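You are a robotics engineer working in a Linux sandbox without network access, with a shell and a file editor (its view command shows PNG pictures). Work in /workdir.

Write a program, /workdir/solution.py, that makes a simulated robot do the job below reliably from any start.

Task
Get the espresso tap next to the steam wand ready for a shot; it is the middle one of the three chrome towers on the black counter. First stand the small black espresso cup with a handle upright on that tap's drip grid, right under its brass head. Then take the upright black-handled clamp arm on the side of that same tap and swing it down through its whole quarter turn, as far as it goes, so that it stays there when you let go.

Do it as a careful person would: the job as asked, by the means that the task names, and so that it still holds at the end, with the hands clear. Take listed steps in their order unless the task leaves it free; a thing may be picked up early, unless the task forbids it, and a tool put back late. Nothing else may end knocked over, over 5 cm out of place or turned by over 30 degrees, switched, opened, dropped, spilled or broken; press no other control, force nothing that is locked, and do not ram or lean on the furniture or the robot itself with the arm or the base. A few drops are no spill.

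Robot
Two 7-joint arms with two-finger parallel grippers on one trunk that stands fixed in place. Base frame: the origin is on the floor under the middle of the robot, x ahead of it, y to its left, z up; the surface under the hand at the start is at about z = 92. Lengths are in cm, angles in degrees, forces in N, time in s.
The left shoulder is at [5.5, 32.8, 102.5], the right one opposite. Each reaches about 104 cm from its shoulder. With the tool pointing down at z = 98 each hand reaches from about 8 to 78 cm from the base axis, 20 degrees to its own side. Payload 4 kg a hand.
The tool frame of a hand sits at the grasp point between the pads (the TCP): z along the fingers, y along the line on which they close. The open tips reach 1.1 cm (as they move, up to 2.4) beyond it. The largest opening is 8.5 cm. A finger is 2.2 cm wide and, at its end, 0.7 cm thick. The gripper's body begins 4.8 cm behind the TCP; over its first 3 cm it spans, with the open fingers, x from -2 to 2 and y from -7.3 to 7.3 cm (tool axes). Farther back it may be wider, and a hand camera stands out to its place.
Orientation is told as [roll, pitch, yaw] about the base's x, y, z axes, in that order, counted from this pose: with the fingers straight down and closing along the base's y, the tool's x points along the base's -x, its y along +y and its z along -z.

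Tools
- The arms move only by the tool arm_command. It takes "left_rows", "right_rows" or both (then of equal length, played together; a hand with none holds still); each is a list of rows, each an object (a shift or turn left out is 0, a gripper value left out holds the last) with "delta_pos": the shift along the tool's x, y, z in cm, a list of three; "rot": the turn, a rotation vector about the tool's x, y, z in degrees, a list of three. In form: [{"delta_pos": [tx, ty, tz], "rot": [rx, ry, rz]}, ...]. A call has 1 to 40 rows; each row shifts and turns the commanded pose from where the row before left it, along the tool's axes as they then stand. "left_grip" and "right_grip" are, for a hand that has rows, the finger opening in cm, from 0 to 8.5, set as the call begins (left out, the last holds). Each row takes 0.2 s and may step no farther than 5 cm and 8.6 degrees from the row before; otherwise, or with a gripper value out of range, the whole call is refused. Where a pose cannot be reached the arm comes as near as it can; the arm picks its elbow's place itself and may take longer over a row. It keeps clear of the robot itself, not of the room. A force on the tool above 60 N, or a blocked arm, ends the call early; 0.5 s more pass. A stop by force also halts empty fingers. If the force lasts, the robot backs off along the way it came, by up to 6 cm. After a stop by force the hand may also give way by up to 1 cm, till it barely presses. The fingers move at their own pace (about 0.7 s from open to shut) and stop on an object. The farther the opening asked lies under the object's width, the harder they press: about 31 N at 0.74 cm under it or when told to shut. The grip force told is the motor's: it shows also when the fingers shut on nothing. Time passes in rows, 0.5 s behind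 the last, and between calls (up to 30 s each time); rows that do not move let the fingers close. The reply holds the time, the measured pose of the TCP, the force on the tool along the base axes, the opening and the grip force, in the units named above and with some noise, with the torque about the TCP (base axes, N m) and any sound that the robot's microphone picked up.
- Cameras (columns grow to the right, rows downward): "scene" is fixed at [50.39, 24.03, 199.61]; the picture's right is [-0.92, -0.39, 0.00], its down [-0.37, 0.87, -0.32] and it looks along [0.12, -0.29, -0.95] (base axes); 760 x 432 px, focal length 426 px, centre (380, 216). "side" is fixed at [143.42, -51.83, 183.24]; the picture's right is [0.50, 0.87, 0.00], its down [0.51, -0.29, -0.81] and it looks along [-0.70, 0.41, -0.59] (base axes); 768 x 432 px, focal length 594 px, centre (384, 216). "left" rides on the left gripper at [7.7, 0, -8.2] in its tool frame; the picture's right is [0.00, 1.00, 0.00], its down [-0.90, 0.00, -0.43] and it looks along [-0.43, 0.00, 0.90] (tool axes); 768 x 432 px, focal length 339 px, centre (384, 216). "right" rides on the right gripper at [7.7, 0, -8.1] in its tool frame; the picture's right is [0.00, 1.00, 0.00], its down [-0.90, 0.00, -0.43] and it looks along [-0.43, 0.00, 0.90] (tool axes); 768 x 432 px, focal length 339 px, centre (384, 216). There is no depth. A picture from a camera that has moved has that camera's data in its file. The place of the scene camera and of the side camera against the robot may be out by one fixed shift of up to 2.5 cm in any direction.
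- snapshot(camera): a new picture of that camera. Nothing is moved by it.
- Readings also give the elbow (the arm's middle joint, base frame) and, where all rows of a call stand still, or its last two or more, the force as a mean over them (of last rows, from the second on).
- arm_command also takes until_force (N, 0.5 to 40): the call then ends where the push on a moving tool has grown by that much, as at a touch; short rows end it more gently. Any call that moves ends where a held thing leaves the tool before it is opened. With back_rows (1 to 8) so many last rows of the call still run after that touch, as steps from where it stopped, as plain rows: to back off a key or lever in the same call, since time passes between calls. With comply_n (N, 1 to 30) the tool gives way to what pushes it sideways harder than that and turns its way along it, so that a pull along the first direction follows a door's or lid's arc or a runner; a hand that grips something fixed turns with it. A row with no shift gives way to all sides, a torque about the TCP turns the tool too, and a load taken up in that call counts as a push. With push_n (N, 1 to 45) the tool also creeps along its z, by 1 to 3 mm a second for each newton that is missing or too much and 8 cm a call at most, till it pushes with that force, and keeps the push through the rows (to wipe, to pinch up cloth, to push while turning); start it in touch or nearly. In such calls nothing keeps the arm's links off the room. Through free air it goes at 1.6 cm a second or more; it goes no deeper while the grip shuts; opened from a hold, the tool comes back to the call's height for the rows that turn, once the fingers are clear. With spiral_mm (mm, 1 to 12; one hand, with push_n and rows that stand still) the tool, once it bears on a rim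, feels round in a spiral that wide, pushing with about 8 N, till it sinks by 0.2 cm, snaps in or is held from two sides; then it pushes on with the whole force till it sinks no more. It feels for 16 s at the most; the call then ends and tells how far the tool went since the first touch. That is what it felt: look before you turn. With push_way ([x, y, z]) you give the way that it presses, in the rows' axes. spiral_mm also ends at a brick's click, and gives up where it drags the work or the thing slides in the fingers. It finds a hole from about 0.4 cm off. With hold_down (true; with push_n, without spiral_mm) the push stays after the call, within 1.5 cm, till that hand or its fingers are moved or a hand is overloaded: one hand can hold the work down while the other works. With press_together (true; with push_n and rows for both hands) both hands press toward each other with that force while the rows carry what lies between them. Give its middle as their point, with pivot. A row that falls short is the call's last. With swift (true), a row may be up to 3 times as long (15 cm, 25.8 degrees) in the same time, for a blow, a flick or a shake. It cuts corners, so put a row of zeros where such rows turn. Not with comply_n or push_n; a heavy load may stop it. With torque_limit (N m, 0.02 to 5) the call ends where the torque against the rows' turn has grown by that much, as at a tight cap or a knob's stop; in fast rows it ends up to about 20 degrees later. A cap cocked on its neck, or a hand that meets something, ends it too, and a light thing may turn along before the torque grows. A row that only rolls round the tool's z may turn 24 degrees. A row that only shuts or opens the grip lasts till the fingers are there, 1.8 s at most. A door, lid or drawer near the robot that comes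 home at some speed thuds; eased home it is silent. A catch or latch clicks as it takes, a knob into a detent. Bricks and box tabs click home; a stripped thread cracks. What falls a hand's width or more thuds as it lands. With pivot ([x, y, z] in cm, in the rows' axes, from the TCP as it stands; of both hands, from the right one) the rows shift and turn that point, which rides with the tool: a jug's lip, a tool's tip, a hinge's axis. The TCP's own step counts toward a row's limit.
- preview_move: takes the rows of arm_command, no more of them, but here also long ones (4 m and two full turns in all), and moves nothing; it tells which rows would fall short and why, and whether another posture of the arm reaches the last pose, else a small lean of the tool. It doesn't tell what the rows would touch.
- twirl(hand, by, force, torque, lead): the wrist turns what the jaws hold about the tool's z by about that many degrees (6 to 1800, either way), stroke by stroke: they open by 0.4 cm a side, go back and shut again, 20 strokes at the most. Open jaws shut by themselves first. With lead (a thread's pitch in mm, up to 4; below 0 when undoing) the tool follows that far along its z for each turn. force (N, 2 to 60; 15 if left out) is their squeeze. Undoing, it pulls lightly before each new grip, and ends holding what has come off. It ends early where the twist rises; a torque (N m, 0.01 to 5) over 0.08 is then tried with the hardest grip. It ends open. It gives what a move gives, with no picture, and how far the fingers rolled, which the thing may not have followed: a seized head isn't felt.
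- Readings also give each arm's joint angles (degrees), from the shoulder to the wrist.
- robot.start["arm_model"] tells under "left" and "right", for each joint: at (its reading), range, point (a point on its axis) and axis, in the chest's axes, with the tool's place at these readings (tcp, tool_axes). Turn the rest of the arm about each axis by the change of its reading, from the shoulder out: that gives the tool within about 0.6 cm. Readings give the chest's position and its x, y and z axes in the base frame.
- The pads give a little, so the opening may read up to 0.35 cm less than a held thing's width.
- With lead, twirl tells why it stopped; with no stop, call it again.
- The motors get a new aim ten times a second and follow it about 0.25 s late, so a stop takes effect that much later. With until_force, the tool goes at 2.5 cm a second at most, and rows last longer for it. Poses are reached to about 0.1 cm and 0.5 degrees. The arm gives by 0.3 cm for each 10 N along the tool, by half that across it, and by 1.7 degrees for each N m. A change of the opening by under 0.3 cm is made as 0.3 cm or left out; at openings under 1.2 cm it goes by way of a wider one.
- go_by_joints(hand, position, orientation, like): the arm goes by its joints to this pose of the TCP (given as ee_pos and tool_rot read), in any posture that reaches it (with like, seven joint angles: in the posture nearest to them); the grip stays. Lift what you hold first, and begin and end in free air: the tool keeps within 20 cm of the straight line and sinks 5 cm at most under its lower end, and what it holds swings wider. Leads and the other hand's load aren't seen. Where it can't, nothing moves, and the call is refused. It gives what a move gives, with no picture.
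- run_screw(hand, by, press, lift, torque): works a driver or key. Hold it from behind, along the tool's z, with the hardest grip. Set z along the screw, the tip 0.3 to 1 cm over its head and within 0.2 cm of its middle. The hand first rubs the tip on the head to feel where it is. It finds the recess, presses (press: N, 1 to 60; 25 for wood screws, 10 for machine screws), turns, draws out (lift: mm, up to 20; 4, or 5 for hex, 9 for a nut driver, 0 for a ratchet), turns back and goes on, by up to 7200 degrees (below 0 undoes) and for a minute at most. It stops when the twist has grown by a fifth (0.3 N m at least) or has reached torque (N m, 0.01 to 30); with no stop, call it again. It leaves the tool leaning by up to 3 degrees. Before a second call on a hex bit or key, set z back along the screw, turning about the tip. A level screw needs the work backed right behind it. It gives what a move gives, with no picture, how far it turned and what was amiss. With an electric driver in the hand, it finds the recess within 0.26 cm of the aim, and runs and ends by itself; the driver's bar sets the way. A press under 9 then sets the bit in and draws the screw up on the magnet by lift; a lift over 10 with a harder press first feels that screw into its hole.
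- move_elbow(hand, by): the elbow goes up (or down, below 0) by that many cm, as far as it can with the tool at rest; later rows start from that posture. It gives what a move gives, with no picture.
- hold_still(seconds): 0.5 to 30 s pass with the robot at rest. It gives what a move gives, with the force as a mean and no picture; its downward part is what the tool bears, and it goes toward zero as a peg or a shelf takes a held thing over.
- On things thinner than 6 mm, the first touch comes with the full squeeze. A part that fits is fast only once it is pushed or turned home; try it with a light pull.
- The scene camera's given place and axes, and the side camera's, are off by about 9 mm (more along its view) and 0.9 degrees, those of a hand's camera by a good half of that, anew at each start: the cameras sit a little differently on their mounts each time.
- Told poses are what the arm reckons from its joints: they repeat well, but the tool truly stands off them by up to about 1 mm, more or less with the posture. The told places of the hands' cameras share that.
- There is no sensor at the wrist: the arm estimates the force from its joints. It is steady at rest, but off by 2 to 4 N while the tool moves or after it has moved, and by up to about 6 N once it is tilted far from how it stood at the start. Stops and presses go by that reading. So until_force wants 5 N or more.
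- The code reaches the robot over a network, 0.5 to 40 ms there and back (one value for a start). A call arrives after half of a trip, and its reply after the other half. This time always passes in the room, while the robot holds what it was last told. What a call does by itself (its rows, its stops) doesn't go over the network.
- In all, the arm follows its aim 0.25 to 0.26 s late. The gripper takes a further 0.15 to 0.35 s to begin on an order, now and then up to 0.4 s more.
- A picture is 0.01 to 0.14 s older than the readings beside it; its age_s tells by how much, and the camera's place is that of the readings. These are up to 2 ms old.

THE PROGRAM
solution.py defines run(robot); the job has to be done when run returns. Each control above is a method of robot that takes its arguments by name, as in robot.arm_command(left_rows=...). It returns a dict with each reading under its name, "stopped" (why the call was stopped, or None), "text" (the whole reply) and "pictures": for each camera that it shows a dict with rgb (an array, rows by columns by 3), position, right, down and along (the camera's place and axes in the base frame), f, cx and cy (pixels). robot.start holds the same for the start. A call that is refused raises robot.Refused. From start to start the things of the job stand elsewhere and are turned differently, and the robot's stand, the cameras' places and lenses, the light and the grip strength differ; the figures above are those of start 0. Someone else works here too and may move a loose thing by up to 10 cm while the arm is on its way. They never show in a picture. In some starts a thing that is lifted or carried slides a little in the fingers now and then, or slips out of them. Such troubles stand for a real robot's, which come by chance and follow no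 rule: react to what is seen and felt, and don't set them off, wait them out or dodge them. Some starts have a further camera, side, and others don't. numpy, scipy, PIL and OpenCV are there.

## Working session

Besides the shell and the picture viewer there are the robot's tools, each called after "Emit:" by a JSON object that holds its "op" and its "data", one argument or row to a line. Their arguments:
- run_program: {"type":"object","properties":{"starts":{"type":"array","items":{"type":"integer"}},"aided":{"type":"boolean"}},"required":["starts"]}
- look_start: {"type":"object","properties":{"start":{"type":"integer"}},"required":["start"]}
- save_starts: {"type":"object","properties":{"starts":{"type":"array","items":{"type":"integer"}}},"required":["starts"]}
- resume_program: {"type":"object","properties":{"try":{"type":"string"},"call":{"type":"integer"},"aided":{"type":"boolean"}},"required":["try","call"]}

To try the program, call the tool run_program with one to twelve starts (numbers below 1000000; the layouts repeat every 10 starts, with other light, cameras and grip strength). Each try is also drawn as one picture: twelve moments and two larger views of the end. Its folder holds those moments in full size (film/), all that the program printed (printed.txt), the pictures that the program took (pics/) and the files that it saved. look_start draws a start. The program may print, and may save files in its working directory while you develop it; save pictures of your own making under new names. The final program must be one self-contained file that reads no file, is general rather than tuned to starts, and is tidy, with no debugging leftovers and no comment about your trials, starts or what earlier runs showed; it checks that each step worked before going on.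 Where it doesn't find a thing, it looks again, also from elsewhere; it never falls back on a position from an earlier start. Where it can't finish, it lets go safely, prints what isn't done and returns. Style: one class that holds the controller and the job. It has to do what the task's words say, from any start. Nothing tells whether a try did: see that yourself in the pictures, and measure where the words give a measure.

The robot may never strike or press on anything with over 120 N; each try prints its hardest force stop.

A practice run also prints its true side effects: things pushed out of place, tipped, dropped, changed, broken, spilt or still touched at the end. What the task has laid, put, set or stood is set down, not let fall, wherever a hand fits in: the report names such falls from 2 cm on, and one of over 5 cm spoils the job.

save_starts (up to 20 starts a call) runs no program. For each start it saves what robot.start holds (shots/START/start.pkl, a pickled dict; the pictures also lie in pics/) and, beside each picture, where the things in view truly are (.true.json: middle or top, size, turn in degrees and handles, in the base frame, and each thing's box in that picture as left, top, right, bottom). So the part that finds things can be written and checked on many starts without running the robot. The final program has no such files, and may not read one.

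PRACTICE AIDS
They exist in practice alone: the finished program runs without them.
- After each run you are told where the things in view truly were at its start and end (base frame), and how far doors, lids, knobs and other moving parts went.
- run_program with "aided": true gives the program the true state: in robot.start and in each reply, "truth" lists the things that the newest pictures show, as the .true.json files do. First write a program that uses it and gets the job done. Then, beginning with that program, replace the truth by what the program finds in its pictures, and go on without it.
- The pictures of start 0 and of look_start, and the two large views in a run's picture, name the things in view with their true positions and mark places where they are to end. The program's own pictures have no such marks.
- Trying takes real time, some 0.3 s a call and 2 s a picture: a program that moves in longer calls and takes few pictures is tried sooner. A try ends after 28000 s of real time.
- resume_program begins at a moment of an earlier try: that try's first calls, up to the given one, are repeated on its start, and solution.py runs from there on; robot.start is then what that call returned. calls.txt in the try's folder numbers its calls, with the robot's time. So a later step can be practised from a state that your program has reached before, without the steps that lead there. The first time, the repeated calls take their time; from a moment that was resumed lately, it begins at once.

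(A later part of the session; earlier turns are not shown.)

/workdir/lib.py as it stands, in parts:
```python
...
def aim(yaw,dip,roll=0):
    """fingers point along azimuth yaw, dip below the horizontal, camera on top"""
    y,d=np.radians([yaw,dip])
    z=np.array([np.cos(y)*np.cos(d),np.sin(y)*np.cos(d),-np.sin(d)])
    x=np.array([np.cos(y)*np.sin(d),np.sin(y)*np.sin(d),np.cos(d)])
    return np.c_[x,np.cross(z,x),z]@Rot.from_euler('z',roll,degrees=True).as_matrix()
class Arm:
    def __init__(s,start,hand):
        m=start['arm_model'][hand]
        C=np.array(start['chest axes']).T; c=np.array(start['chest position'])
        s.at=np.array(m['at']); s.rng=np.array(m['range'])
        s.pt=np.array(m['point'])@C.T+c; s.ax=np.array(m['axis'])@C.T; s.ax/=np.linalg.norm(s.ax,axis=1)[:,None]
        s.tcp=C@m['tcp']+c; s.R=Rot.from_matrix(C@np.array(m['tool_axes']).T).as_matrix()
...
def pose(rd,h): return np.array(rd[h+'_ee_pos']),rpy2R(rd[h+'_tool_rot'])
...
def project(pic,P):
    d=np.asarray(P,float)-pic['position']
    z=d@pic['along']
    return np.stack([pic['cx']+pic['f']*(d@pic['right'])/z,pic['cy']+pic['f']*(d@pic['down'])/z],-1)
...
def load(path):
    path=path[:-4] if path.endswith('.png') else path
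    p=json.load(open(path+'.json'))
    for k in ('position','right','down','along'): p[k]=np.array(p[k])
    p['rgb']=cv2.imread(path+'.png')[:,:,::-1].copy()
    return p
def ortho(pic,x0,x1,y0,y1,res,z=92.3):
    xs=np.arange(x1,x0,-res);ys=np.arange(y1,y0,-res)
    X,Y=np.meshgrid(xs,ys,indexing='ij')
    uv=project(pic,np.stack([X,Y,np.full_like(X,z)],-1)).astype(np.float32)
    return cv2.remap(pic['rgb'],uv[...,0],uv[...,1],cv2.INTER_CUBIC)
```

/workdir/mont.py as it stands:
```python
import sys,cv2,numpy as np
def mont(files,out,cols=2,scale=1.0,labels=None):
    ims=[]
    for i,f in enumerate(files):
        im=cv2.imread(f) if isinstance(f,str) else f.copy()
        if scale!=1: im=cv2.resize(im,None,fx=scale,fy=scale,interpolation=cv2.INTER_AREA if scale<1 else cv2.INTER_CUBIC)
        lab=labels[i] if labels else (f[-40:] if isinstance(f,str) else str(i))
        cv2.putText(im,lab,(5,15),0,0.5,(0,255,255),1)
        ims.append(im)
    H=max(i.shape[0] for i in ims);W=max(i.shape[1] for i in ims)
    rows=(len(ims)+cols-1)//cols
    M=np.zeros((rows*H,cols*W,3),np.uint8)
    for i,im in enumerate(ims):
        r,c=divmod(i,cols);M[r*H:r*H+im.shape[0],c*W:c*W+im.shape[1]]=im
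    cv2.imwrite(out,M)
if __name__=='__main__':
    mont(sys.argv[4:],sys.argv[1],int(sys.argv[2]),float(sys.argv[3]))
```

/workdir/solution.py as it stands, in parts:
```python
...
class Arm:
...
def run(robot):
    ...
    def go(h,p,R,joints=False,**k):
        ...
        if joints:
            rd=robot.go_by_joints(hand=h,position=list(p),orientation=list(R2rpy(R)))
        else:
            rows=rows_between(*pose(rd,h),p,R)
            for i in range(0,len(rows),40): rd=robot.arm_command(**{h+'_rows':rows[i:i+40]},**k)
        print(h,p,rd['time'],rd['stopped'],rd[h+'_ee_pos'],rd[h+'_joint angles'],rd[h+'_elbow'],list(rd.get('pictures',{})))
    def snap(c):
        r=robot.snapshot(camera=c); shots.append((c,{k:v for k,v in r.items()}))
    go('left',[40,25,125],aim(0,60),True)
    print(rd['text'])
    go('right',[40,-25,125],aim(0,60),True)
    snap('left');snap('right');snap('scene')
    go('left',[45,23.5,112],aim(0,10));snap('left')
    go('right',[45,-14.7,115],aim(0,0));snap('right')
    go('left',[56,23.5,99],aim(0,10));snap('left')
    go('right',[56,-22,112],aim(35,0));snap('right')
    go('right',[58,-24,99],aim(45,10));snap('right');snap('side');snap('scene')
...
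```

View /workdir/v/m1.png

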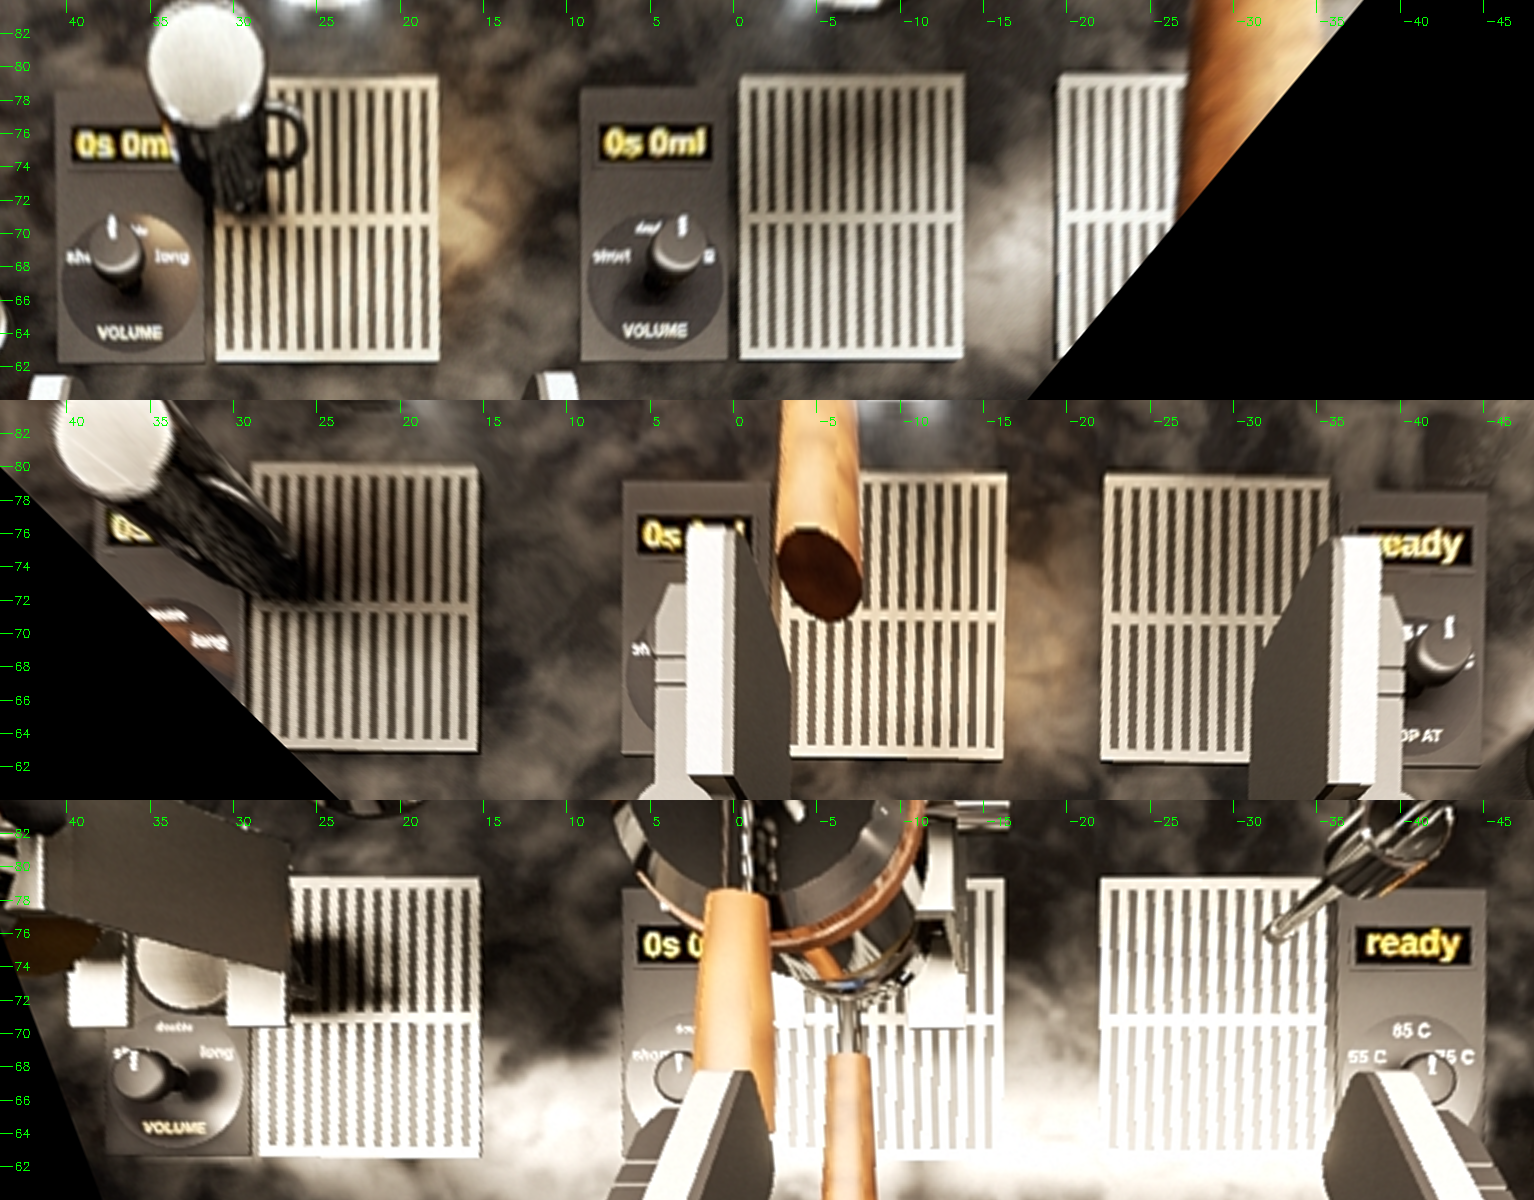

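```bash
cd /workdir; python3 - <<'E'
from lib import *
from mont import mont
import matplotlib; matplotlib.use('Agg')
import matplotlib.pyplot as plt
P='runs/002_start0/pics/'
fig,ax=plt.subplots(4,1,figsize=(15,9))
p=load(P+'009_left')
o=ortho(p,60,84,-20,44,0.02).astype(float).mean(2)
ys=np.arange(44,-20,-0.02);xs=np.arange(84,60,-0.02)
ax[0].plot(ys,o[(xs>64)&(xs<69)].mean(0));ax[0].grid()
ax[1].plot(xs,o[:,(ys>-13)&(ys<-1)].mean(1));ax[1].set_xticks(np.arange(60,84,1));ax[1].grid()
from scipy.signal import find_peaks
pr=o[(xs>64)&(xs<69)].mean(0);k,_=find_peaks(-pr,prominence=40);print(np.round(ys[k],2))
g=np.abs(np.gradient(pr));k,_=find_peaks(g,prominence=2);print(np.round(ys[k],2))
pr=o[:,(ys>-13)&(ys<-1)].mean(1);g=np.abs(np.gradient(pr));k,_=find_peaks(g,prominence=1);print(np.round(xs[k],2))
p=load(P+'023_right')
o=ortho(p,60,84,-48,-18,0.02).astype(float).mean(2)
ys=np.arange(-18,-48,-0.02)
ax[2].plot(ys,o[(xs>72)&(xs<75)].mean(0));ax[2].grid()
ax[3].plot(xs,o[:,(ys>-31)&(ys<-23)].mean(1));ax[3].set_xticks(np.arange(60,84,1));ax[3].grid()
pr=o[(xs>72)&(xs<75)].mean(0);g=np.abs(np.gradient(pr));k,_=find_peaks(g,prominence=2);print(np.round(ys[k],2))
pr=o[:,(ys>-31)&(ys<-23)].mean(1);g=np.abs(np.gradient(pr));k,_=find_peaks(g,prominence=1);print(np.round(xs[k],2))
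plt.tight_layout();plt.savefig('v/m1.png',dpi=70)
E
```

```text
Traceback (most recent call last):
  File "<stdin>", line 3, in <module>
ModuleNotFoundError: No module named 'matplotlib'
```

```bash
cd /workdir; python3 - <<'E'
from lib import *
from scipy.signal import find_peaks
P='runs/002_start0/pics/'
p=load(P+'009_left')
o=ortho(p,60,84,-20,44,0.02).astype(float).mean(2)
ys=np.arange(44,-20,-0.02);xs=np.arange(84,60,-0.02)
pr=o[(xs>64)&(xs<69)].mean(0);k,_=find_peaks(-pr,prominence=40);print(np.round(ys[k],2))
g=np.abs(np.gradient(pr));k,_=find_peaks(g,prominence=2);print(np.round(ys[k],2))
pr=o[:,(ys>-13)&(ys<-1)].mean(1);g=np.abs(np.gradient(pr));k,_=find_peaks(g,prominence=1);print(np.round(xs[k],2))
p=load(P+'023_right')
o=ortho(p,60,84,-48,-18,0.02).astype(float).mean(2)
ys=np.arange(-18,-48,-0.02)
pr=o[(xs>72)&(xs<75)].mean(0);g=np.abs(np.gradient(pr));k,_=find_peaks(g,prominence=2);print(np.round(ys[k],2))
pr=o[:,(ys>-31)&(ys<-23)].mean(1);g=np.abs(np.gradient(pr));k,_=find_peaks(g,prominence=1);print(np.round(xs[k],2))
p=load(P+'006_right')
o=ortho(p,60,84,-48,-18,0.02).astype(float).mean(2)
pr=o[(xs>64)&(xs<69)].mean(0);g=np.abs(np.gradient(pr));k,_=find_peaks(g,prominence=2);print(np.round(ys[k],2))
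pr=o[:,(ys>-31)&(ys<-23)].mean(1);g=np.abs(np.gradient(pr));k,_=find_peaks(g,prominence=1);print(np.round(xs[k],2))
E
```

```text
[ 43.12  35.6   31.3   30.28  29.2   28.14  27.08  25.98  24.92  23.8
  22.82  21.72  20.66  19.58  18.52   9.3    4.96  -0.16  -1.22  -2.3
  -3.36  -4.42  -5.48  -6.54  -7.6   -8.68  -9.74 -10.8  -11.86 -12.92
 -19.28]
[ 43.7   40.58  35.22  31.8   31.1   30.5   30.02  29.44  28.94  28.36
  27.88  27.3   26.82  26.24  25.74  25.16  24.68  24.1   23.62  23.02
  22.54  21.96  21.48  20.9   20.42  19.82  19.34  18.76  18.28  17.68
   9.16   6.16   4.8    4.4    1.76   0.34  -0.36  -1.    -1.46  -2.06
  -2.52  -3.12  -3.6   -4.18  -4.64  -5.26  -5.7   -6.32  -6.78  -7.38
  -7.84  -8.44  -8.9   -9.52  -9.96 -10.58 -11.02 -11.64 -12.08 -12.7
 -13.14 -13.74 -19.14 -19.44]
[83.58 79.4  78.68 71.32 70.58 63.18 62.84 62.7  62.46 62.24]
[-22.   -22.6  -23.08 -23.68 -24.16 -24.74 -25.22 -25.82 -26.3  -26.88
 -27.38 -27.96 -28.46 -29.04 -29.54 -30.12 -30.62 -31.2  -31.68 -32.28
 -32.76 -33.36 -33.84 -34.44 -34.92 -35.54 -36.04 -36.24 -37.28 -42.68
 -43.22 -44.24 -45.1 ]
[79.7  79.4  79.12 78.68 71.22 70.42 63.04]
[-21.86 -22.14 -22.76 -23.22 -23.84 -24.3  -24.9  -25.4  -25.96 -26.5
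 -27.06 -27.56 -28.14 -28.64 -29.22 -29.74 -29.94 -30.3  -30.82 -31.
 -31.38 -31.9  -32.08 -32.44 -32.96 -33.52 -34.04 -34.6  -35.12 -35.48
 -35.7  -36.42 -36.76 -37.14 -37.66 -38.32 -38.66 -39.42 -40.28 -41.76
 -43.28 -43.58 -43.96 -45.14 -45.34]
[75.18 75.02 70.94 70.76 70.28 62.74 62.04 61.84 61.76]
```

```bash
cd /workdir; cat > cal.py <<'E'
from lib import *
from scipy.optimize import least_squares
GRIDS=[(-2.0,32.0),(-2.0,0.0),(-2.0,-19.5)]
PANELS=[(-2.35,44.0),(-2.35,12.0),(-2.35,-31.5)]
def pattern(X,Y):
    T=np.full(X.shape,0.25,np.float32)
    for px,py in PANELS: T[(abs(X-px)<8.2)&(abs(Y-py)<4.4)]=0.3
    for gx,gy in GRIDS:
        u,v=abs(X-gx),abs(Y-gy)
        T[(u<8.5)&(v<6.72)]=1
        T[(u>0.39)&(u<7.78)&(v<6.3)&(abs(v%1.07-0.535)<0.26)]=0.2
    return T
def tobase(bar,P):
    P=np.asarray(P,float)
    return P@Rot.from_euler('z',bar[3],degrees=True).as_matrix().T+bar[:3]
def sample(pic,img,P):
    uv=project(pic,P).astype(np.float32)-0.5
    ok=(uv[...,0]>0)&(uv[...,0]<img.shape[1]-1)&(uv[...,1]>0)&(uv[...,1]<img.shape[0]-1)
    return cv2.remap(img,uv[...,0],uv[...,1],cv2.INTER_LINEAR,borderMode=cv2.BORDER_REPLICATE),ok
def mesh(c,hx,hy,res):
    return np.meshgrid(c[0]+res*np.arange(-round(hx/res),round(hx/res)+1),c[1]+res*np.arange(-round(hy/res),round(hy/res)+1),indexing='ij')
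def match(pic,g,bar,c,hx,hy,reach,res=0.08):
    X,Y=mesh(c,hx,hy,res)
    T=cv2.GaussianBlur(sum(pattern(X+a,Y+b) for a in(-res/4,res/4) for b in (-res/4,res/4))/4,(0,0),0.12/res)
    n=round(reach/res)
    X,Y=mesh(c,res*(round(hx/res)+n),res*(round(hy/res)+n),res)
    I,ok=sample(pic,g,tobase(bar,np.stack([X,Y,0*X],-1)))
    if ok[n:-n,n:-n].mean()<0.9: return None
    S=cv2.matchTemplate(I,T,cv2.TM_CCOEFF_NORMED)
    i,j=np.unravel_index(S.argmax(),S.shape)
    if not(0<i<2*n and 0<j<2*n): return None
    sub=lambda a,b,c:(a-c)/(2*(a-2*b+c)-1e-9)
    return np.array([i-n+sub(*S[i-1:i+2,j]),j-n+sub(*S[i,j-1:j+2])])*res,S[i,j]
def marks(pic,bar,reach=3.5,verbose=False):
    g=pic['rgb'].astype(np.float32).mean(2)
    P=[];U=[]
    for c in GRIDS:
        m=match(pic,g,bar,c,9.3,7.5,reach)
        if verbose: print(c,m)
        if m is None or m[1]<0.35: continue
        b=np.array(bar,float);b[:3]=tobase(bar,[*m[0],0])
        for dx in(-7,0,7):
            for dy in(-5,0,5):
                cc=np.array(c)+(dx,dy)
                k=match(pic,g,b,cc,2.0,2.2,0.5)
                if k is None or k[1]<0.7: continue
                P.append([*cc,0]);U.append(project(pic,tobase(b,[*(cc+k[0]),0])))
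    return np.array(P).reshape(-1,3),np.array(U).reshape(-1,2)
def fixed(pic,m):
    A=np.c_[pic['right'],pic['down'],pic['along']]
    B=A@Rot.from_rotvec(m[3:],degrees=True).as_matrix()
    return dict(pic,position=pic['position']+A@m[:3],right=B[:,0],down=B[:,1],along=B[:,2])
def solve(views,bar,free=True):
    def res(v):
        b=v[6:] if free else bar
        r=[(project(fixed(p,v[:6]),tobase(b,P))-U).ravel()/0.4 for p,P,U in views if len(P)]
        return np.concatenate(r+[v[:6]/0.5,(v[8:9]-92.3)/0.3])
    s=least_squares(res,np.r_[np.zeros(6),bar],loss='soft_l1')
    return s.x[:6],s.x[6:],s.fun[:-7]*0.4
if __name__=='__main__':
    P='runs/002_start0/pics/';bar=np.array([73,-8.5,92.3,0])
    np.set_printoptions(precision=2,suppress=True)
    for h,ns in(('left',['009','014','027','031']),('right',['012','016','023'])):
        V=[]
        for n in ns:
            p=load(P+n+'_'+h);V.append((p,*marks(p,bar,verbose=True)));print(n,len(V[-1][1]))
        for free in(False,True):
            m,b,r=solve(V,bar,free);print(h,m,b,np.sqrt((r**2).mean()),np.abs(r).max())
E
python3 cal.py
```

```text
(-2.0, 32.0) (array([-0.24,  0.85]), np.float32(0.6718207))
(-2.0, 0.0) (array([-0.12,  1.41]), np.float32(0.7527122))
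(-2.0, -19.5) None
009 16
(-2.0, 32.0) (array([-0.22, -2.39]), np.float32(0.68168133))
(-2.0, 0.0) (array([-0.12,  1.37]), np.float32(0.7625347))
(-2.0, -19.5) None
014 15
(-2.0, 32.0) (array([-0.3 ,  0.78]), np.float32(0.6782057))
(-2.0, 0.0) None
(-2.0, -19.5) None
027 7
(-2.0, 32.0) None
(-2.0, 0.0) (array([0.51, 0.45]), np.float32(0.7812103))
(-2.0, -19.5) (array([0.74, 0.51]), np.float32(0.5630624))
031 16
left [ 0.65 -0.47 -0.52 -0.35  0.24  0.14] [73.  -8.5 92.3  0. ] 5.884629696824129 28.046281539904896
left [ 0.3  -0.25 -0.27 -0.48  0.26 -0.08] [73.05 -8.17 91.99  0.28] 5.890176667745477 27.88868161203601
(-2.0, 32.0) (array([ 0.49, -1.51]), np.float32(0.6569728))
(-2.0, 0.0) (array([ 0.01, -1.12]), np.float32(0.65921956))
(-2.0, -19.5) (array([-0.2 ,  0.19]), np.float32(0.67440933))
012 21
(-2.0, 32.0) (array([ 0.18, -1.67]), np.float32(0.6516121))
(-2.0, 0.0) (array([-0.08, -1.1 ]), np.float32(0.6702404))
(-2.0, -19.5) (array([-0.19,  1.27]), np.float32(0.6761368))
016 19
(-2.0, 32.0) (array([-0.15, -1.69]), np.float32(0.4892923))
(-2.0, 0.0) (array([-0.23, -1.02]), np.float32(0.2586114))
(-2.0, -19.5) (array([-0.26, -0.82]), np.float32(0.6021854))
023 11
right [-0.98 -1.42 -0.99 -1.23  0.07 -0.37] [73.  -8.5 92.3  0. ] 3.170544382191373 14.720778440275126
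right [ 0.07 -3.42 -0.8  -2.19 -0.55 -1.37] [73.78 -9.15 93.04  1.38] 2.538498432237717 11.643449986148653
```

```bash
cd /workdir; python3 - <<'E'
import re
s=open('cal.py').read()
s=s.replace("def match(pic,g,bar,c,hx,hy,reach,res=0.08):","""def ribs(I,res):
    I=cv2.blur(I,(1,max(1,round(0.6/res))))
    k=round(0.535/res)
    side=np.maximum(np.roll(I,k,1),np.roll(I,-k,1))
    return np.clip((I-side)/(I+20)/0.12-0.3,0,1)
def match(pic,g,bar,c,hx,hy,reach,res=0.09,f=None):""")
s=s.replace("    S=cv2.matchTemplate(I,T","    if f: I,T=f(I,res),f(200*T,res)\n    S=cv2.matchTemplate(I,T")
s=s.replace("if ok[n:-n,n:-n].mean()<0.9: return None","if ok[n:-n,n:-n].mean()<(0.5 if f else 0.99): return None\n    I[~ok]=0")
s=s.replace("m=match(pic,g,bar,c,9.3,7.5,reach)","m=match(pic,g,bar,c,9.5,8.5,reach,f=ribs)")
s=s.replace("uv=project(pic,P).astype(np.float32)-0.5","uv=project(pic,P).astype(np.float32)-0.5")
open('cal.py','w').write(s)
E
python3 cal.py
```

```text
(-2.0, 32.0) (array([-0.24,  0.85]), np.float32(0.7993138))
(-2.0, 0.0) (array([-0.13,  1.42]), np.float32(0.87600255))
(-2.0, -19.5) None
009 16
(-2.0, 32.0) (array([-0.25,  0.82]), np.float32(0.8332927))
(-2.0, 0.0) (array([-0.13,  1.37]), np.float32(0.89225817))
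(-2.0, -19.5) None
014 16
(-2.0, 32.0) (array([-0.3 ,  0.79]), np.float32(0.824922))
(-2.0, 0.0) (array([-0.22,  1.35]), np.float32(0.7207159))
(-2.0, -19.5) None
027 11
(-2.0, 32.0) None
(-2.0, 0.0) (array([0.55, 0.45]), np.float32(0.9100717))
(-2.0, -19.5) (array([0.74, 0.53]), np.float32(0.6865995))
031 16
left [ 0.69 -0.49 -0.55 -0.38  0.21  0.17] [73.  -8.5 92.3  0. ] 0.40115304742925806 1.167535117376417
left [ 0.28 -0.38 -0.37 -0.47  0.33 -0.03] [73.   -8.17 92.19  0.23] 0.3296178013538955 0.904014352070817
(-2.0, 32.0) (array([ 0.5 , -1.51]), np.float32(0.84163755))
(-2.0, 0.0) (array([ 0.  , -1.12]), np.float32(0.69503653))
(-2.0, -19.5) (array([-0.21, -0.9 ]), np.float32(0.6839948))
012 20
(-2.0, 32.0) (array([ 0.19, -1.68]), np.float32(0.8112185))
(-2.0, 0.0) (array([-0.1, -1.1]), np.float32(0.73982614))
(-2.0, -19.5) (array([-0.17, -0.89]), np.float32(0.69055265))
016 21
(-2.0, 32.0) (array([-0.08, -1.7 ]), np.float32(0.778379))
(-2.0, 0.0) (array([-0.2 , -1.02]), np.float32(0.46064687))
(-2.0, -19.5) (array([-0.2 , -0.82]), np.float32(0.76487666))
023 12
right [-0.64 -0.62 -0.44 -0.49 -0.58 -0.17] [73.  -8.5 92.3  0. ] 0.7703492295445945 2.0867947708841257
right [ 0.08 -0.93 -0.59 -0.79 -0.46  0.01] [72.84 -9.28 92.51 -0.29] 0.6408196057141279 1.8659958254108346
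```

```bash
cd /workdir; cat > wire.py <<'E'
from cal import *
def planeview(pic,o,a,b,ra,rb,res=0.04,tick=2):
    A=np.arange(ra[0],ra[1],res*np.sign(ra[1]-ra[0]));B=np.arange(rb[0],rb[1],res*np.sign(rb[1]-rb[0]))
    AA,BB=np.meshgrid(A,B)
    P=np.array(o)+AA[...,None]*np.array(a)+BB[...,None]*np.array(b)
    uv=project(pic,P).astype(np.float32)-0.5
    im=cv2.remap(pic['rgb'],uv[...,0],uv[...,1],cv2.INTER_CUBIC)[:,:,::-1].copy()
    ov=im.copy()
    for t in range(int(np.ceil(min(ra)/tick))*tick,int(max(ra))+1,tick):
        c=int(np.abs(A-t).argmin());cv2.line(ov,(c,0),(c,im.shape[0]),(0,255,0));cv2.putText(im,str(t),(c+2,im.shape[0]-4),0,0.4,(0,255,255))
    for t in range(int(np.ceil(min(rb)/tick))*tick,int(max(rb))+1,tick):
        r=int(np.abs(B-t).argmin());cv2.line(ov,(0,r),(im.shape[1],r),(0,255,0));cv2.putText(im,str(t),(2,r-2),0,0.4,(0,255,255))
    return cv2.addWeighted(im,0.75,ov,0.25,0)
E
python3 - <<'E'
from wire import *
from mont import mont
P='runs/002_start0/pics/'
S=pickle.load(open('runs/002_start0/shots.pkl','rb'))
mL=np.array([0.69,-0.49,-0.55,-0.38,0.21,0.17])
ims=[]
c,r=S[-3];pic=fixed(r['pictures']['left'],mL);p,R=pose(r,'right')
ims.append(planeview(pic,p,R[:,2],R[:,0],(4,-24),(13,-7)))
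c,r=S[-2];pic=fixed(r['pictures']['left'],mL);p,R=pose(r,'right')
ims.append(planeview(pic,p,R[:,2],R[:,1],(4,-24),(10,-10)))
ims.append(planeview(pic,p+R[:,0]*7.5,R[:,2],R[:,1],(4,-24),(10,-10)))
c,r=S[-1];pic=fixed(r['pictures']['left'],mL);p,R=pose(r,'right');print(r['right_opening'])
ims.append(planeview(pic,p+R[:,0]*1,R[:,2],R[:,1],(4,-24),(10,-10)))
mont(ims,'v/m1.png',2,1,['']*4)
E
```

```text
Traceback (most recent call last):
  File "<stdin>", line 7, in <module>
  File "/workdir/lib.py", line 37, in pose
    def pose(rd,h): return np.array(rd[h+'_ee_pos']),rpy2R(rd[h+'_tool_rot'])
                                    ~~^^^^^^^^^^^^^
KeyError: 'right_ee_pos'
```

View /workdir/v/m1.png

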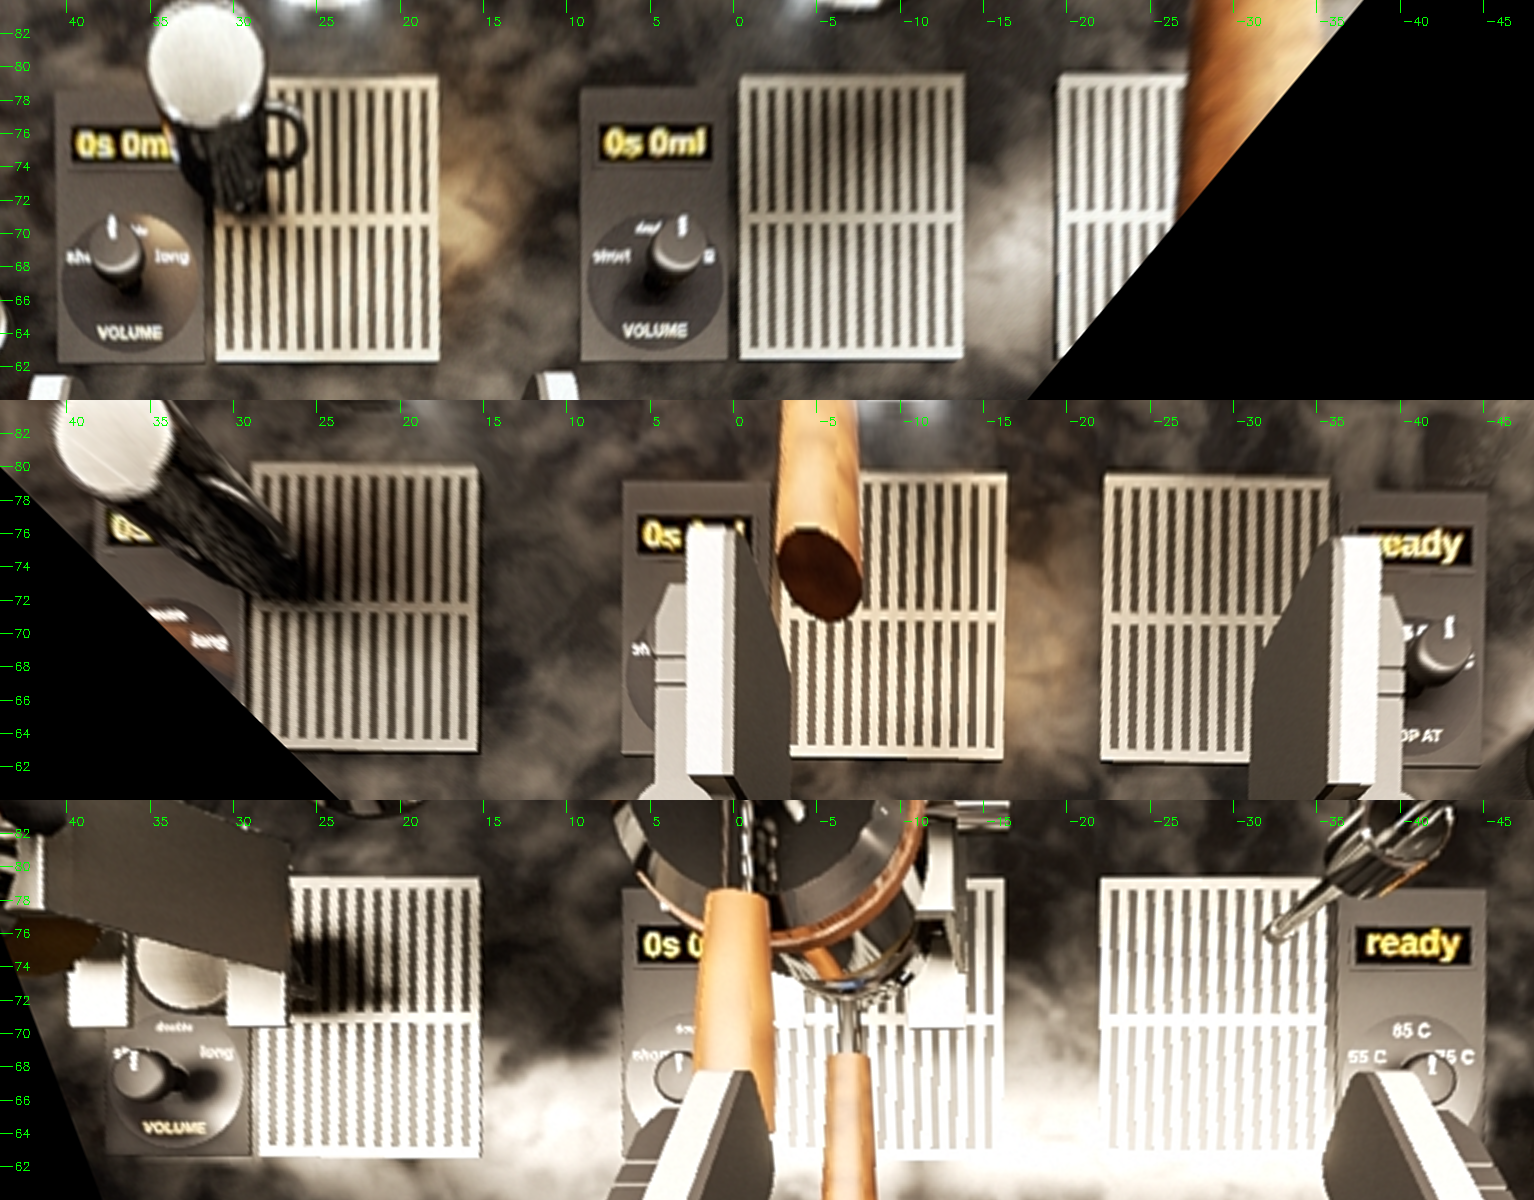

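```bash
cd /workdir; python3 - <<'E'
from wire import *
from mont import mont
P='runs/002_start0/pics/'
S=pickle.load(open('runs/002_start0/shots.pkl','rb'))
print({k:v for k,v in S[-1][1].items() if k not in('pictures','truth')})
mL=np.array([0.69,-0.49,-0.55,-0.38,0.21,0.17])
ims=[]
c,r=S[-3];pic=fixed(r['pictures']['left'],mL);p,R=np.array([39.9, -20.05, 124.99]),aim(0,0)
ims.append(planeview(pic,p,R[:,2],R[:,0],(4,-24),(13,-7)))
c,r=S[-2];pic=fixed(r['pictures']['left'],mL);p,R=np.array([39.96, -20.02, 130.05]),aim(0,0,-90)
ims.append(planeview(pic,p+R[:,0]*1,R[:,2],R[:,1],(4,-24),(10,-10)))
ims.append(planeview(pic,p+R[:,0]*7.5,R[:,2],R[:,1],(4,-24),(10,-10)))
c,r=S[-1];pic=fixed(r['pictures']['left'],mL)
ims.append(planeview(pic,p+R[:,0]*1,R[:,2],R[:,1],(4,-24),(10,-10)))
mont(ims,'v/m1.png',2,1,['']*4)
E
```

```text
{'stopped': None, 'text': 'taken', 'taken': ''}
```

View /workdir/v/m1.png

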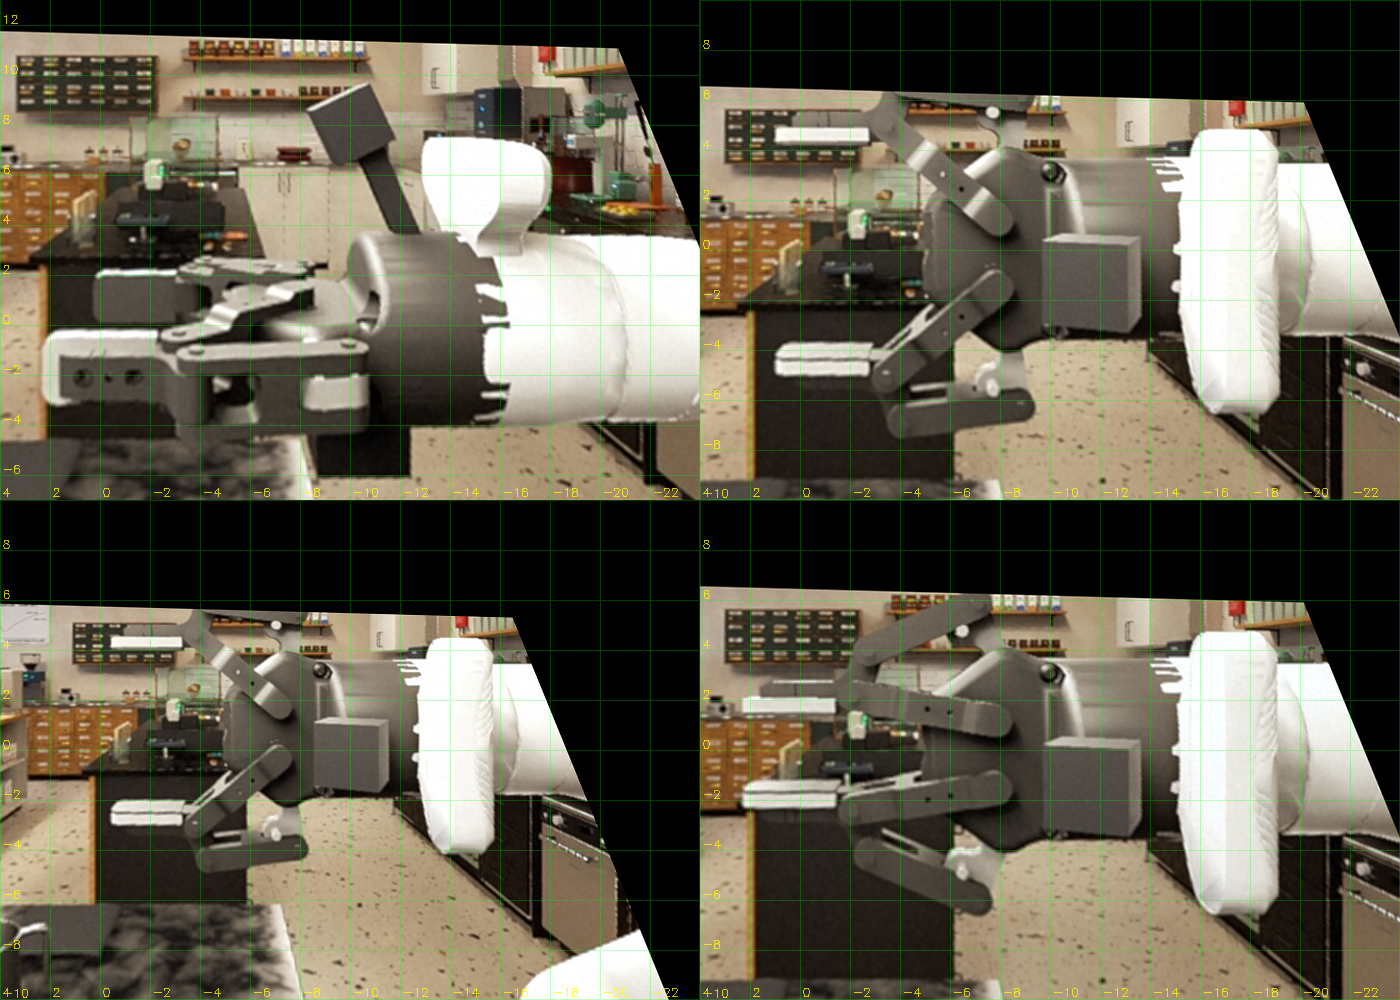

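```bash
cd /workdir; python3 - <<'E'
s=open('solution.py').read()
s=s[:s.index("    go('left',[40,25,125]")]
s=s.replace("shots.append((c,{k:v for k,v in r.items()}))","shots.append((c,r,{k:v for k,v in rd.items() if k!='pictures'}))")
s+='''    go('left',[42,15,128],aim(0,40),True);snap('left')
    go('left',[50,5,120],aim(0,25));snap('left')
    go('left',[55,15,112],aim(-25,15));snap('left')
    go('left',[55,10,116],aim(10,15));snap('left')
    go('left',[56,8,113],aim(35,10));snap('left')
    go('left',[62,16,100],aim(35,5));snap('left')
    go('left',[63,25,99],aim(5,5));snap('left')
    go('left',[56,10,116],aim(10,15))
    go('left',[58,4,130],aim(40,25));snap('left')
    go('left',[69,4,130],aim(75,25));snap('left')
    go('left',[55,10,132],aim(20,25))
    go('left',[42,25,130],aim(0,40))
    go('right',[42,-15,128],aim(0,40),True);snap('right')
    go('right',[50,-10,120],aim(20,25));snap('right')
    go('right',[56,-20,120],aim(30,15));snap('right')
    go('right',[62,-26,118],aim(50,0));snap('right')
    go('right',[62,-24,101],aim(50,5));snap('right')
    go('right',[65,-22,99],aim(55,5));snap('right')
    go('right',[60,-24,110],aim(45,5))
    go('right',[60,-20,121],aim(25,10))
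    go('right',[62,-14.7,121],aim(0,5));snap('right')
    pickle.dump(shots,open('shots.pkl','wb'))
'''
open('solution.py','w').write(s)
E
```

```text
(no output)
```

Emit:
{"op": "run_program", "data": {
  "starts": [0]
}}

```text
start 0: the program ran to its end; ended at 48 s after 37 calls; force stops 0; side effects: none; picture: runs/003_start0/film.png
truly, at the start (base frame, cm): espresso cup middle [73.1, 28.4, 95.1], turned -107.0 degrees; right espresso tap drip tray top [73.0, -8.5, 92.3], turned -90.0 degrees; right espresso tap clamp lever middle [74.6, -14.7, 119.4], turned to 0.0 degrees (shut 0.0, open 85.0); portafilter middle [46.2, 45.0, 93.6], turned -90.0 degrees; hand tamper middle [64.4, 45.5, 96.5], turned 90.0 degrees; left espresso tap paddle middle [69.1, 23.5, 122.1], turned to 0.0 degrees (shut 0.0, open 50.0); espresso grinder hopper gate middle [54.1, 62.0, 124.0], slid to 0.0 (shut 0.0, open 3.0); milk jug middle [61.5, -52.8, 97.0], turned -140.0 degrees; left espresso tap volume dial middle [67.2, 35.5, 93.9], turned to 60.0 degrees (shut 0.0, open 120.0); steam tower stop at dial middle [67.2, -40.0, 93.9], turned to 60.0 degrees (shut 0.0, open 120.0); steam wand middle [73.0, -28.0, 120.5], slid to 0.0 (shut 0.0, open 9.8); left espresso tap shower head middle [73.0, 23.5, 113.4], slid to 0.0 (shut 0.0, open 2.7); left espresso tap clamp lever middle [74.6, 17.3, 119.4], turned to 0.0 degrees (shut 0.0, open 85.0); right espresso tap paddle middle [69.1, -8.5, 122.1], turned to 0.0 degrees (shut 0.0, open 50.0); portafilter middle [66.8, -8.5, 106.1], turned -90.0 degrees; right espresso tap shower head middle [73.0, -8.5, 113.4], slid to 0.0 (shut 0.0, open 2.7)
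truly, at the end (base frame, cm): espresso cup middle [73.1, 28.4, 95.1], turned -107.0 degrees; right espresso tap drip tray top [73.0, -8.5, 92.3], turned -90.0 degrees; right espresso tap clamp lever middle [74.6, -14.7, 119.4], turned to 0.0 degrees (shut 0.0, open 85.0); right espresso tap paddle middle [69.1, -8.5, 122.1], turned to 0.0 degrees (shut 0.0, open 50.0); right espresso tap shower head middle [73.0, -8.5, 113.4], slid to 0.0 (shut 0.0, open 2.7); steam wand middle [73.0, -28.0, 120.5], slid to 0.0 (shut 0.0, open 9.8); portafilter middle [66.8, -8.5, 106.1], turned -90.0 degrees; left espresso tap paddle middle [69.1, 23.5, 122.1], turned to 0.0 degrees (shut 0.0, open 50.0); steam tower valve middle [86.6, -30.0, 121.0], turned to 0.0 degrees (shut 0.0, open 45.0); right espresso tap volume dial middle [67.2, 3.5, 93.9], turned to 60.0 degrees (shut 0.0, open 120.0); left espresso tap clamp lever middle [74.6, 17.3, 119.4], turned to 0.0 degrees (shut 0.0, open 85.0); left espresso tap shower head middle [73.0, 23.5, 113.4], slid to 0.0 (shut 0.0, open 2.7); steam tower stop at dial middle [67.2, -40.0, 93.9], turned to 60.0 degrees (shut 0.0, open 120.0); espresso grinder hopper gate middle [54.1, 62.0, 124.0], slid to 0.0 (shut 0.0, open 3.0); portafilter middle [46.2, 45.0, 93.6], turned -90.0 degrees; milk jug middle [61.5, -52.8, 97.0], turned -140.0 degrees
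truly, parts that move: right espresso tap clamp lever turns from 0 (shut) to 85 (open) degrees: 0 at the start, 0 to 0 on the way, 0 at the end; left espresso tap paddle turns from 0 (shut) to 50 (open) degrees: 0 at the start, 0 to 0 on the way, 0 at the end; espresso grinder hopper gate slides from 0 (shut) to 30 (open) mm: 0 at the start, 0 to 0 on the way, 0 at the end; left espresso tap volume dial turns from 0 (shut) to 120 (open) degrees: 60 at the start, 60 to 60 on the way, 60 at the end; steam tower stop at dial turns from 0 (shut) to 120 (open) degrees: 60 at the start, 60 to 60 on the way, 60 at the end; steam wand slides from 0 (shut) to 98 (open) mm: 0 at the start, 0 to 0 on the way, 0 at the end; left espresso tap shower head slides from 0 (shut) to 27 (open) mm: 0 at the start, 0 to 0 on the way, 0 at the end; left espresso tap clamp lever turns from 0 (shut) to 85 (open) degrees: 0 at the start, 0 to 0 on the way, 0 at the end
-86.2, 135.6, 50.0, -58.9, -54.3] [7.99, 13.5, 139.7] []
left [ 55.  10. 116.] 14.3 None [55.04, 10.0, 116.04] [-88.8, -85.4, -45.3, 113.6, 89.4, -57.2, -158.0] [4.4, -9.0, 105.39] []
left [ 56.   8. 113.] 15.8 None [55.36, 9.25, 114.82] [-102.8, -101.7, -25.6, 107.4, 89.7, -78.0, -175.3] [14.5, -7.3, 93.68] []
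left [ 62.  16. 100.] 16.6 None [55.46, 9.31, 114.59] [-101.3, -101.1, -27.9, 107.6, 90.4, -75.7, -175.1] [13.49, -7.5, 94.11] []
left [63. 25. 99.] 18.4 stopped in row 7 (left hand): the arm was blocked (forearm on something outside); the commanded pose is now the measured one [60.22, 19.09, 105.19] [-105.4, -107.5, -52.0, 131.7, 48.4, -63.6, -142.0] [15.91, -5.69, 89.38] []
left [ 56.  10. 116.] 20.1 None [56.11, 10.16, 115.93] [-94.1, -89.1, -40.6, 112.8, 85.8, -64.3, -158.4] [8.31, -8.98, 102.71] []
left [ 58.   4. 130.] 21.6 None [56.68, 8.45, 119.74] [-104.3, -91.1, -26.0, 97.8, 92.2, -81.5, -175.3] [15.8, -7.89, 101.39] []
left [ 69.   4. 130.] 22.3 None [56.66, 8.44, 119.74] [-104.3, -91.0, -26.1, 97.8, 92.2, -81.4, -175.2] [15.8, -7.89, 101.39] []
left [ 55.  10. 132.] 23.8 None [55.31, 9.58, 129.3] [-109.9, -76.5, -18.8, 81.3, 94.5, -94.9, -175.1] [19.41, -5.7, 112.09] []
left [ 42.  25. 130.] 25.7 None [41.93, 24.99, 129.93] [-95.0, -47.2, -21.5, 96.1, 114.1, -99.2, -132.1] [8.09, 2.0, 130.9] []
right [ 42. -15. 128.] 33.8 None [42.01, -14.96, 128.04] [-47.1, -34.8, -43.3, 93.7, -24.6, 61.2, -0.5] [-11.09, -15.62, 136.81] []
right [ 50. -10. 120.] 35.3 None [49.9, -9.94, 119.98] [-26.6, -15.8, -47.0, 119.2, -43.3, 8.3, 33.0] [-5.01, -28.29, 142.79] []
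right [ 56. -20. 120.] 38.5 None [56.07, -20.16, 119.91] [90.0, -28.7, 68.5, 126.8, -9.7, -9.8, 36.6] [6.92, -52.69, 139.7] []
right [ 62. -26. 118.] 40.1 None [61.97, -25.9, 118.06] [107.7, -73.7, 77.6, 112.3, 14.2, 8.9, 55.7] [19.2, -71.0, 114.91] []
right [ 62. -24. 101.] 41.9 None [61.97, -23.99, 100.94] [110.9, -86.7, 93.7, 119.5, 24.8, -0.2, 64.2] [22.09, -71.79, 105.51] []
right [ 65. -22.  99.] 42.9 None [65.05, -22.07, 99.08] [116.4, -91.4, 92.3, 110.5, 26.4, 8.6, 66.0] [25.82, -70.19, 102.09] []
right [ 60. -24. 110.] 44.4 None [59.88, -23.95, 109.96] [107.4, -70.0, 88.0, 125.4, 17.0, -8.4, 54.9] [18.89, -70.2, 117.49] []
right [ 60. -20. 121.] 45.8 None [60.04, -20.0, 121.02] [102.1, -28.5, 78.2, 125.7, -13.4, -21.1, 39.8] [11.09, -51.92, 139.8] []
right [ 62.  -14.7 121. ] 47.5 None [62.03, -14.82, 121.0] [157.5, -19.0, 111.5, 122.2, -51.8, -62.4, 50.3] [18.61, -36.69, 142.5] []
```

```bash
cd /workdir; head -4 runs/003_start0/printed.txt; ls runs/003_start0/pics/*.png | xargs -n1 basename | tr '\n' ' '; P=runs/003_start0/pics; R=($(ls $P/*_right.png)); L=($(ls $P/*_left.png)); python3 mont.py v/m1.png 2 1 ${R[3]} ${R[4]} ${R[5]} ${R[6]} ${R[7]} ${L[7]}
```

```text
left [ 42.  15. 128.] 6.2 None [42.0, 14.99, 128.0] [-2.9, -17.4, -36.7, 94.0, 19.8, 59.1, -40.4] [-6.99, 33.0, 142.5] []
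left [ 50.   5. 120.] 8.1 None [50.0, 5.01, 119.94] [-56.3, -18.5, -95.1, 105.6, 49.5, 32.5, -80.9] [-2.81, 22.12, 142.2] []
left [ 55.  15. 112.] 10.6 None [54.99, 14.99, 112.06] [-99.2, -26.8, -86.2, 135.6, 50.0, -58.9, -54.3] [7.99, 13.5, 139.7] []
left [ 55.  10. 116.] 14.3 None [55.04, 10.0, 116.04] [-88.8, -85.4, -45.3, 113.6, 89.4, -57.2, -158.0] [4.4, -9.0, 105.39] []
000_left.png 000_right.png 000_scene.png 000_side.png 003_left.png 005_left.png 007_left.png 010_left.png 012_left.png 014_left.png 016_left.png 020_left.png 022_left.png 028_right.png 030_right.png 032_right.png 035_right.png 037_right.png 039_right.png 044_right.png 
```

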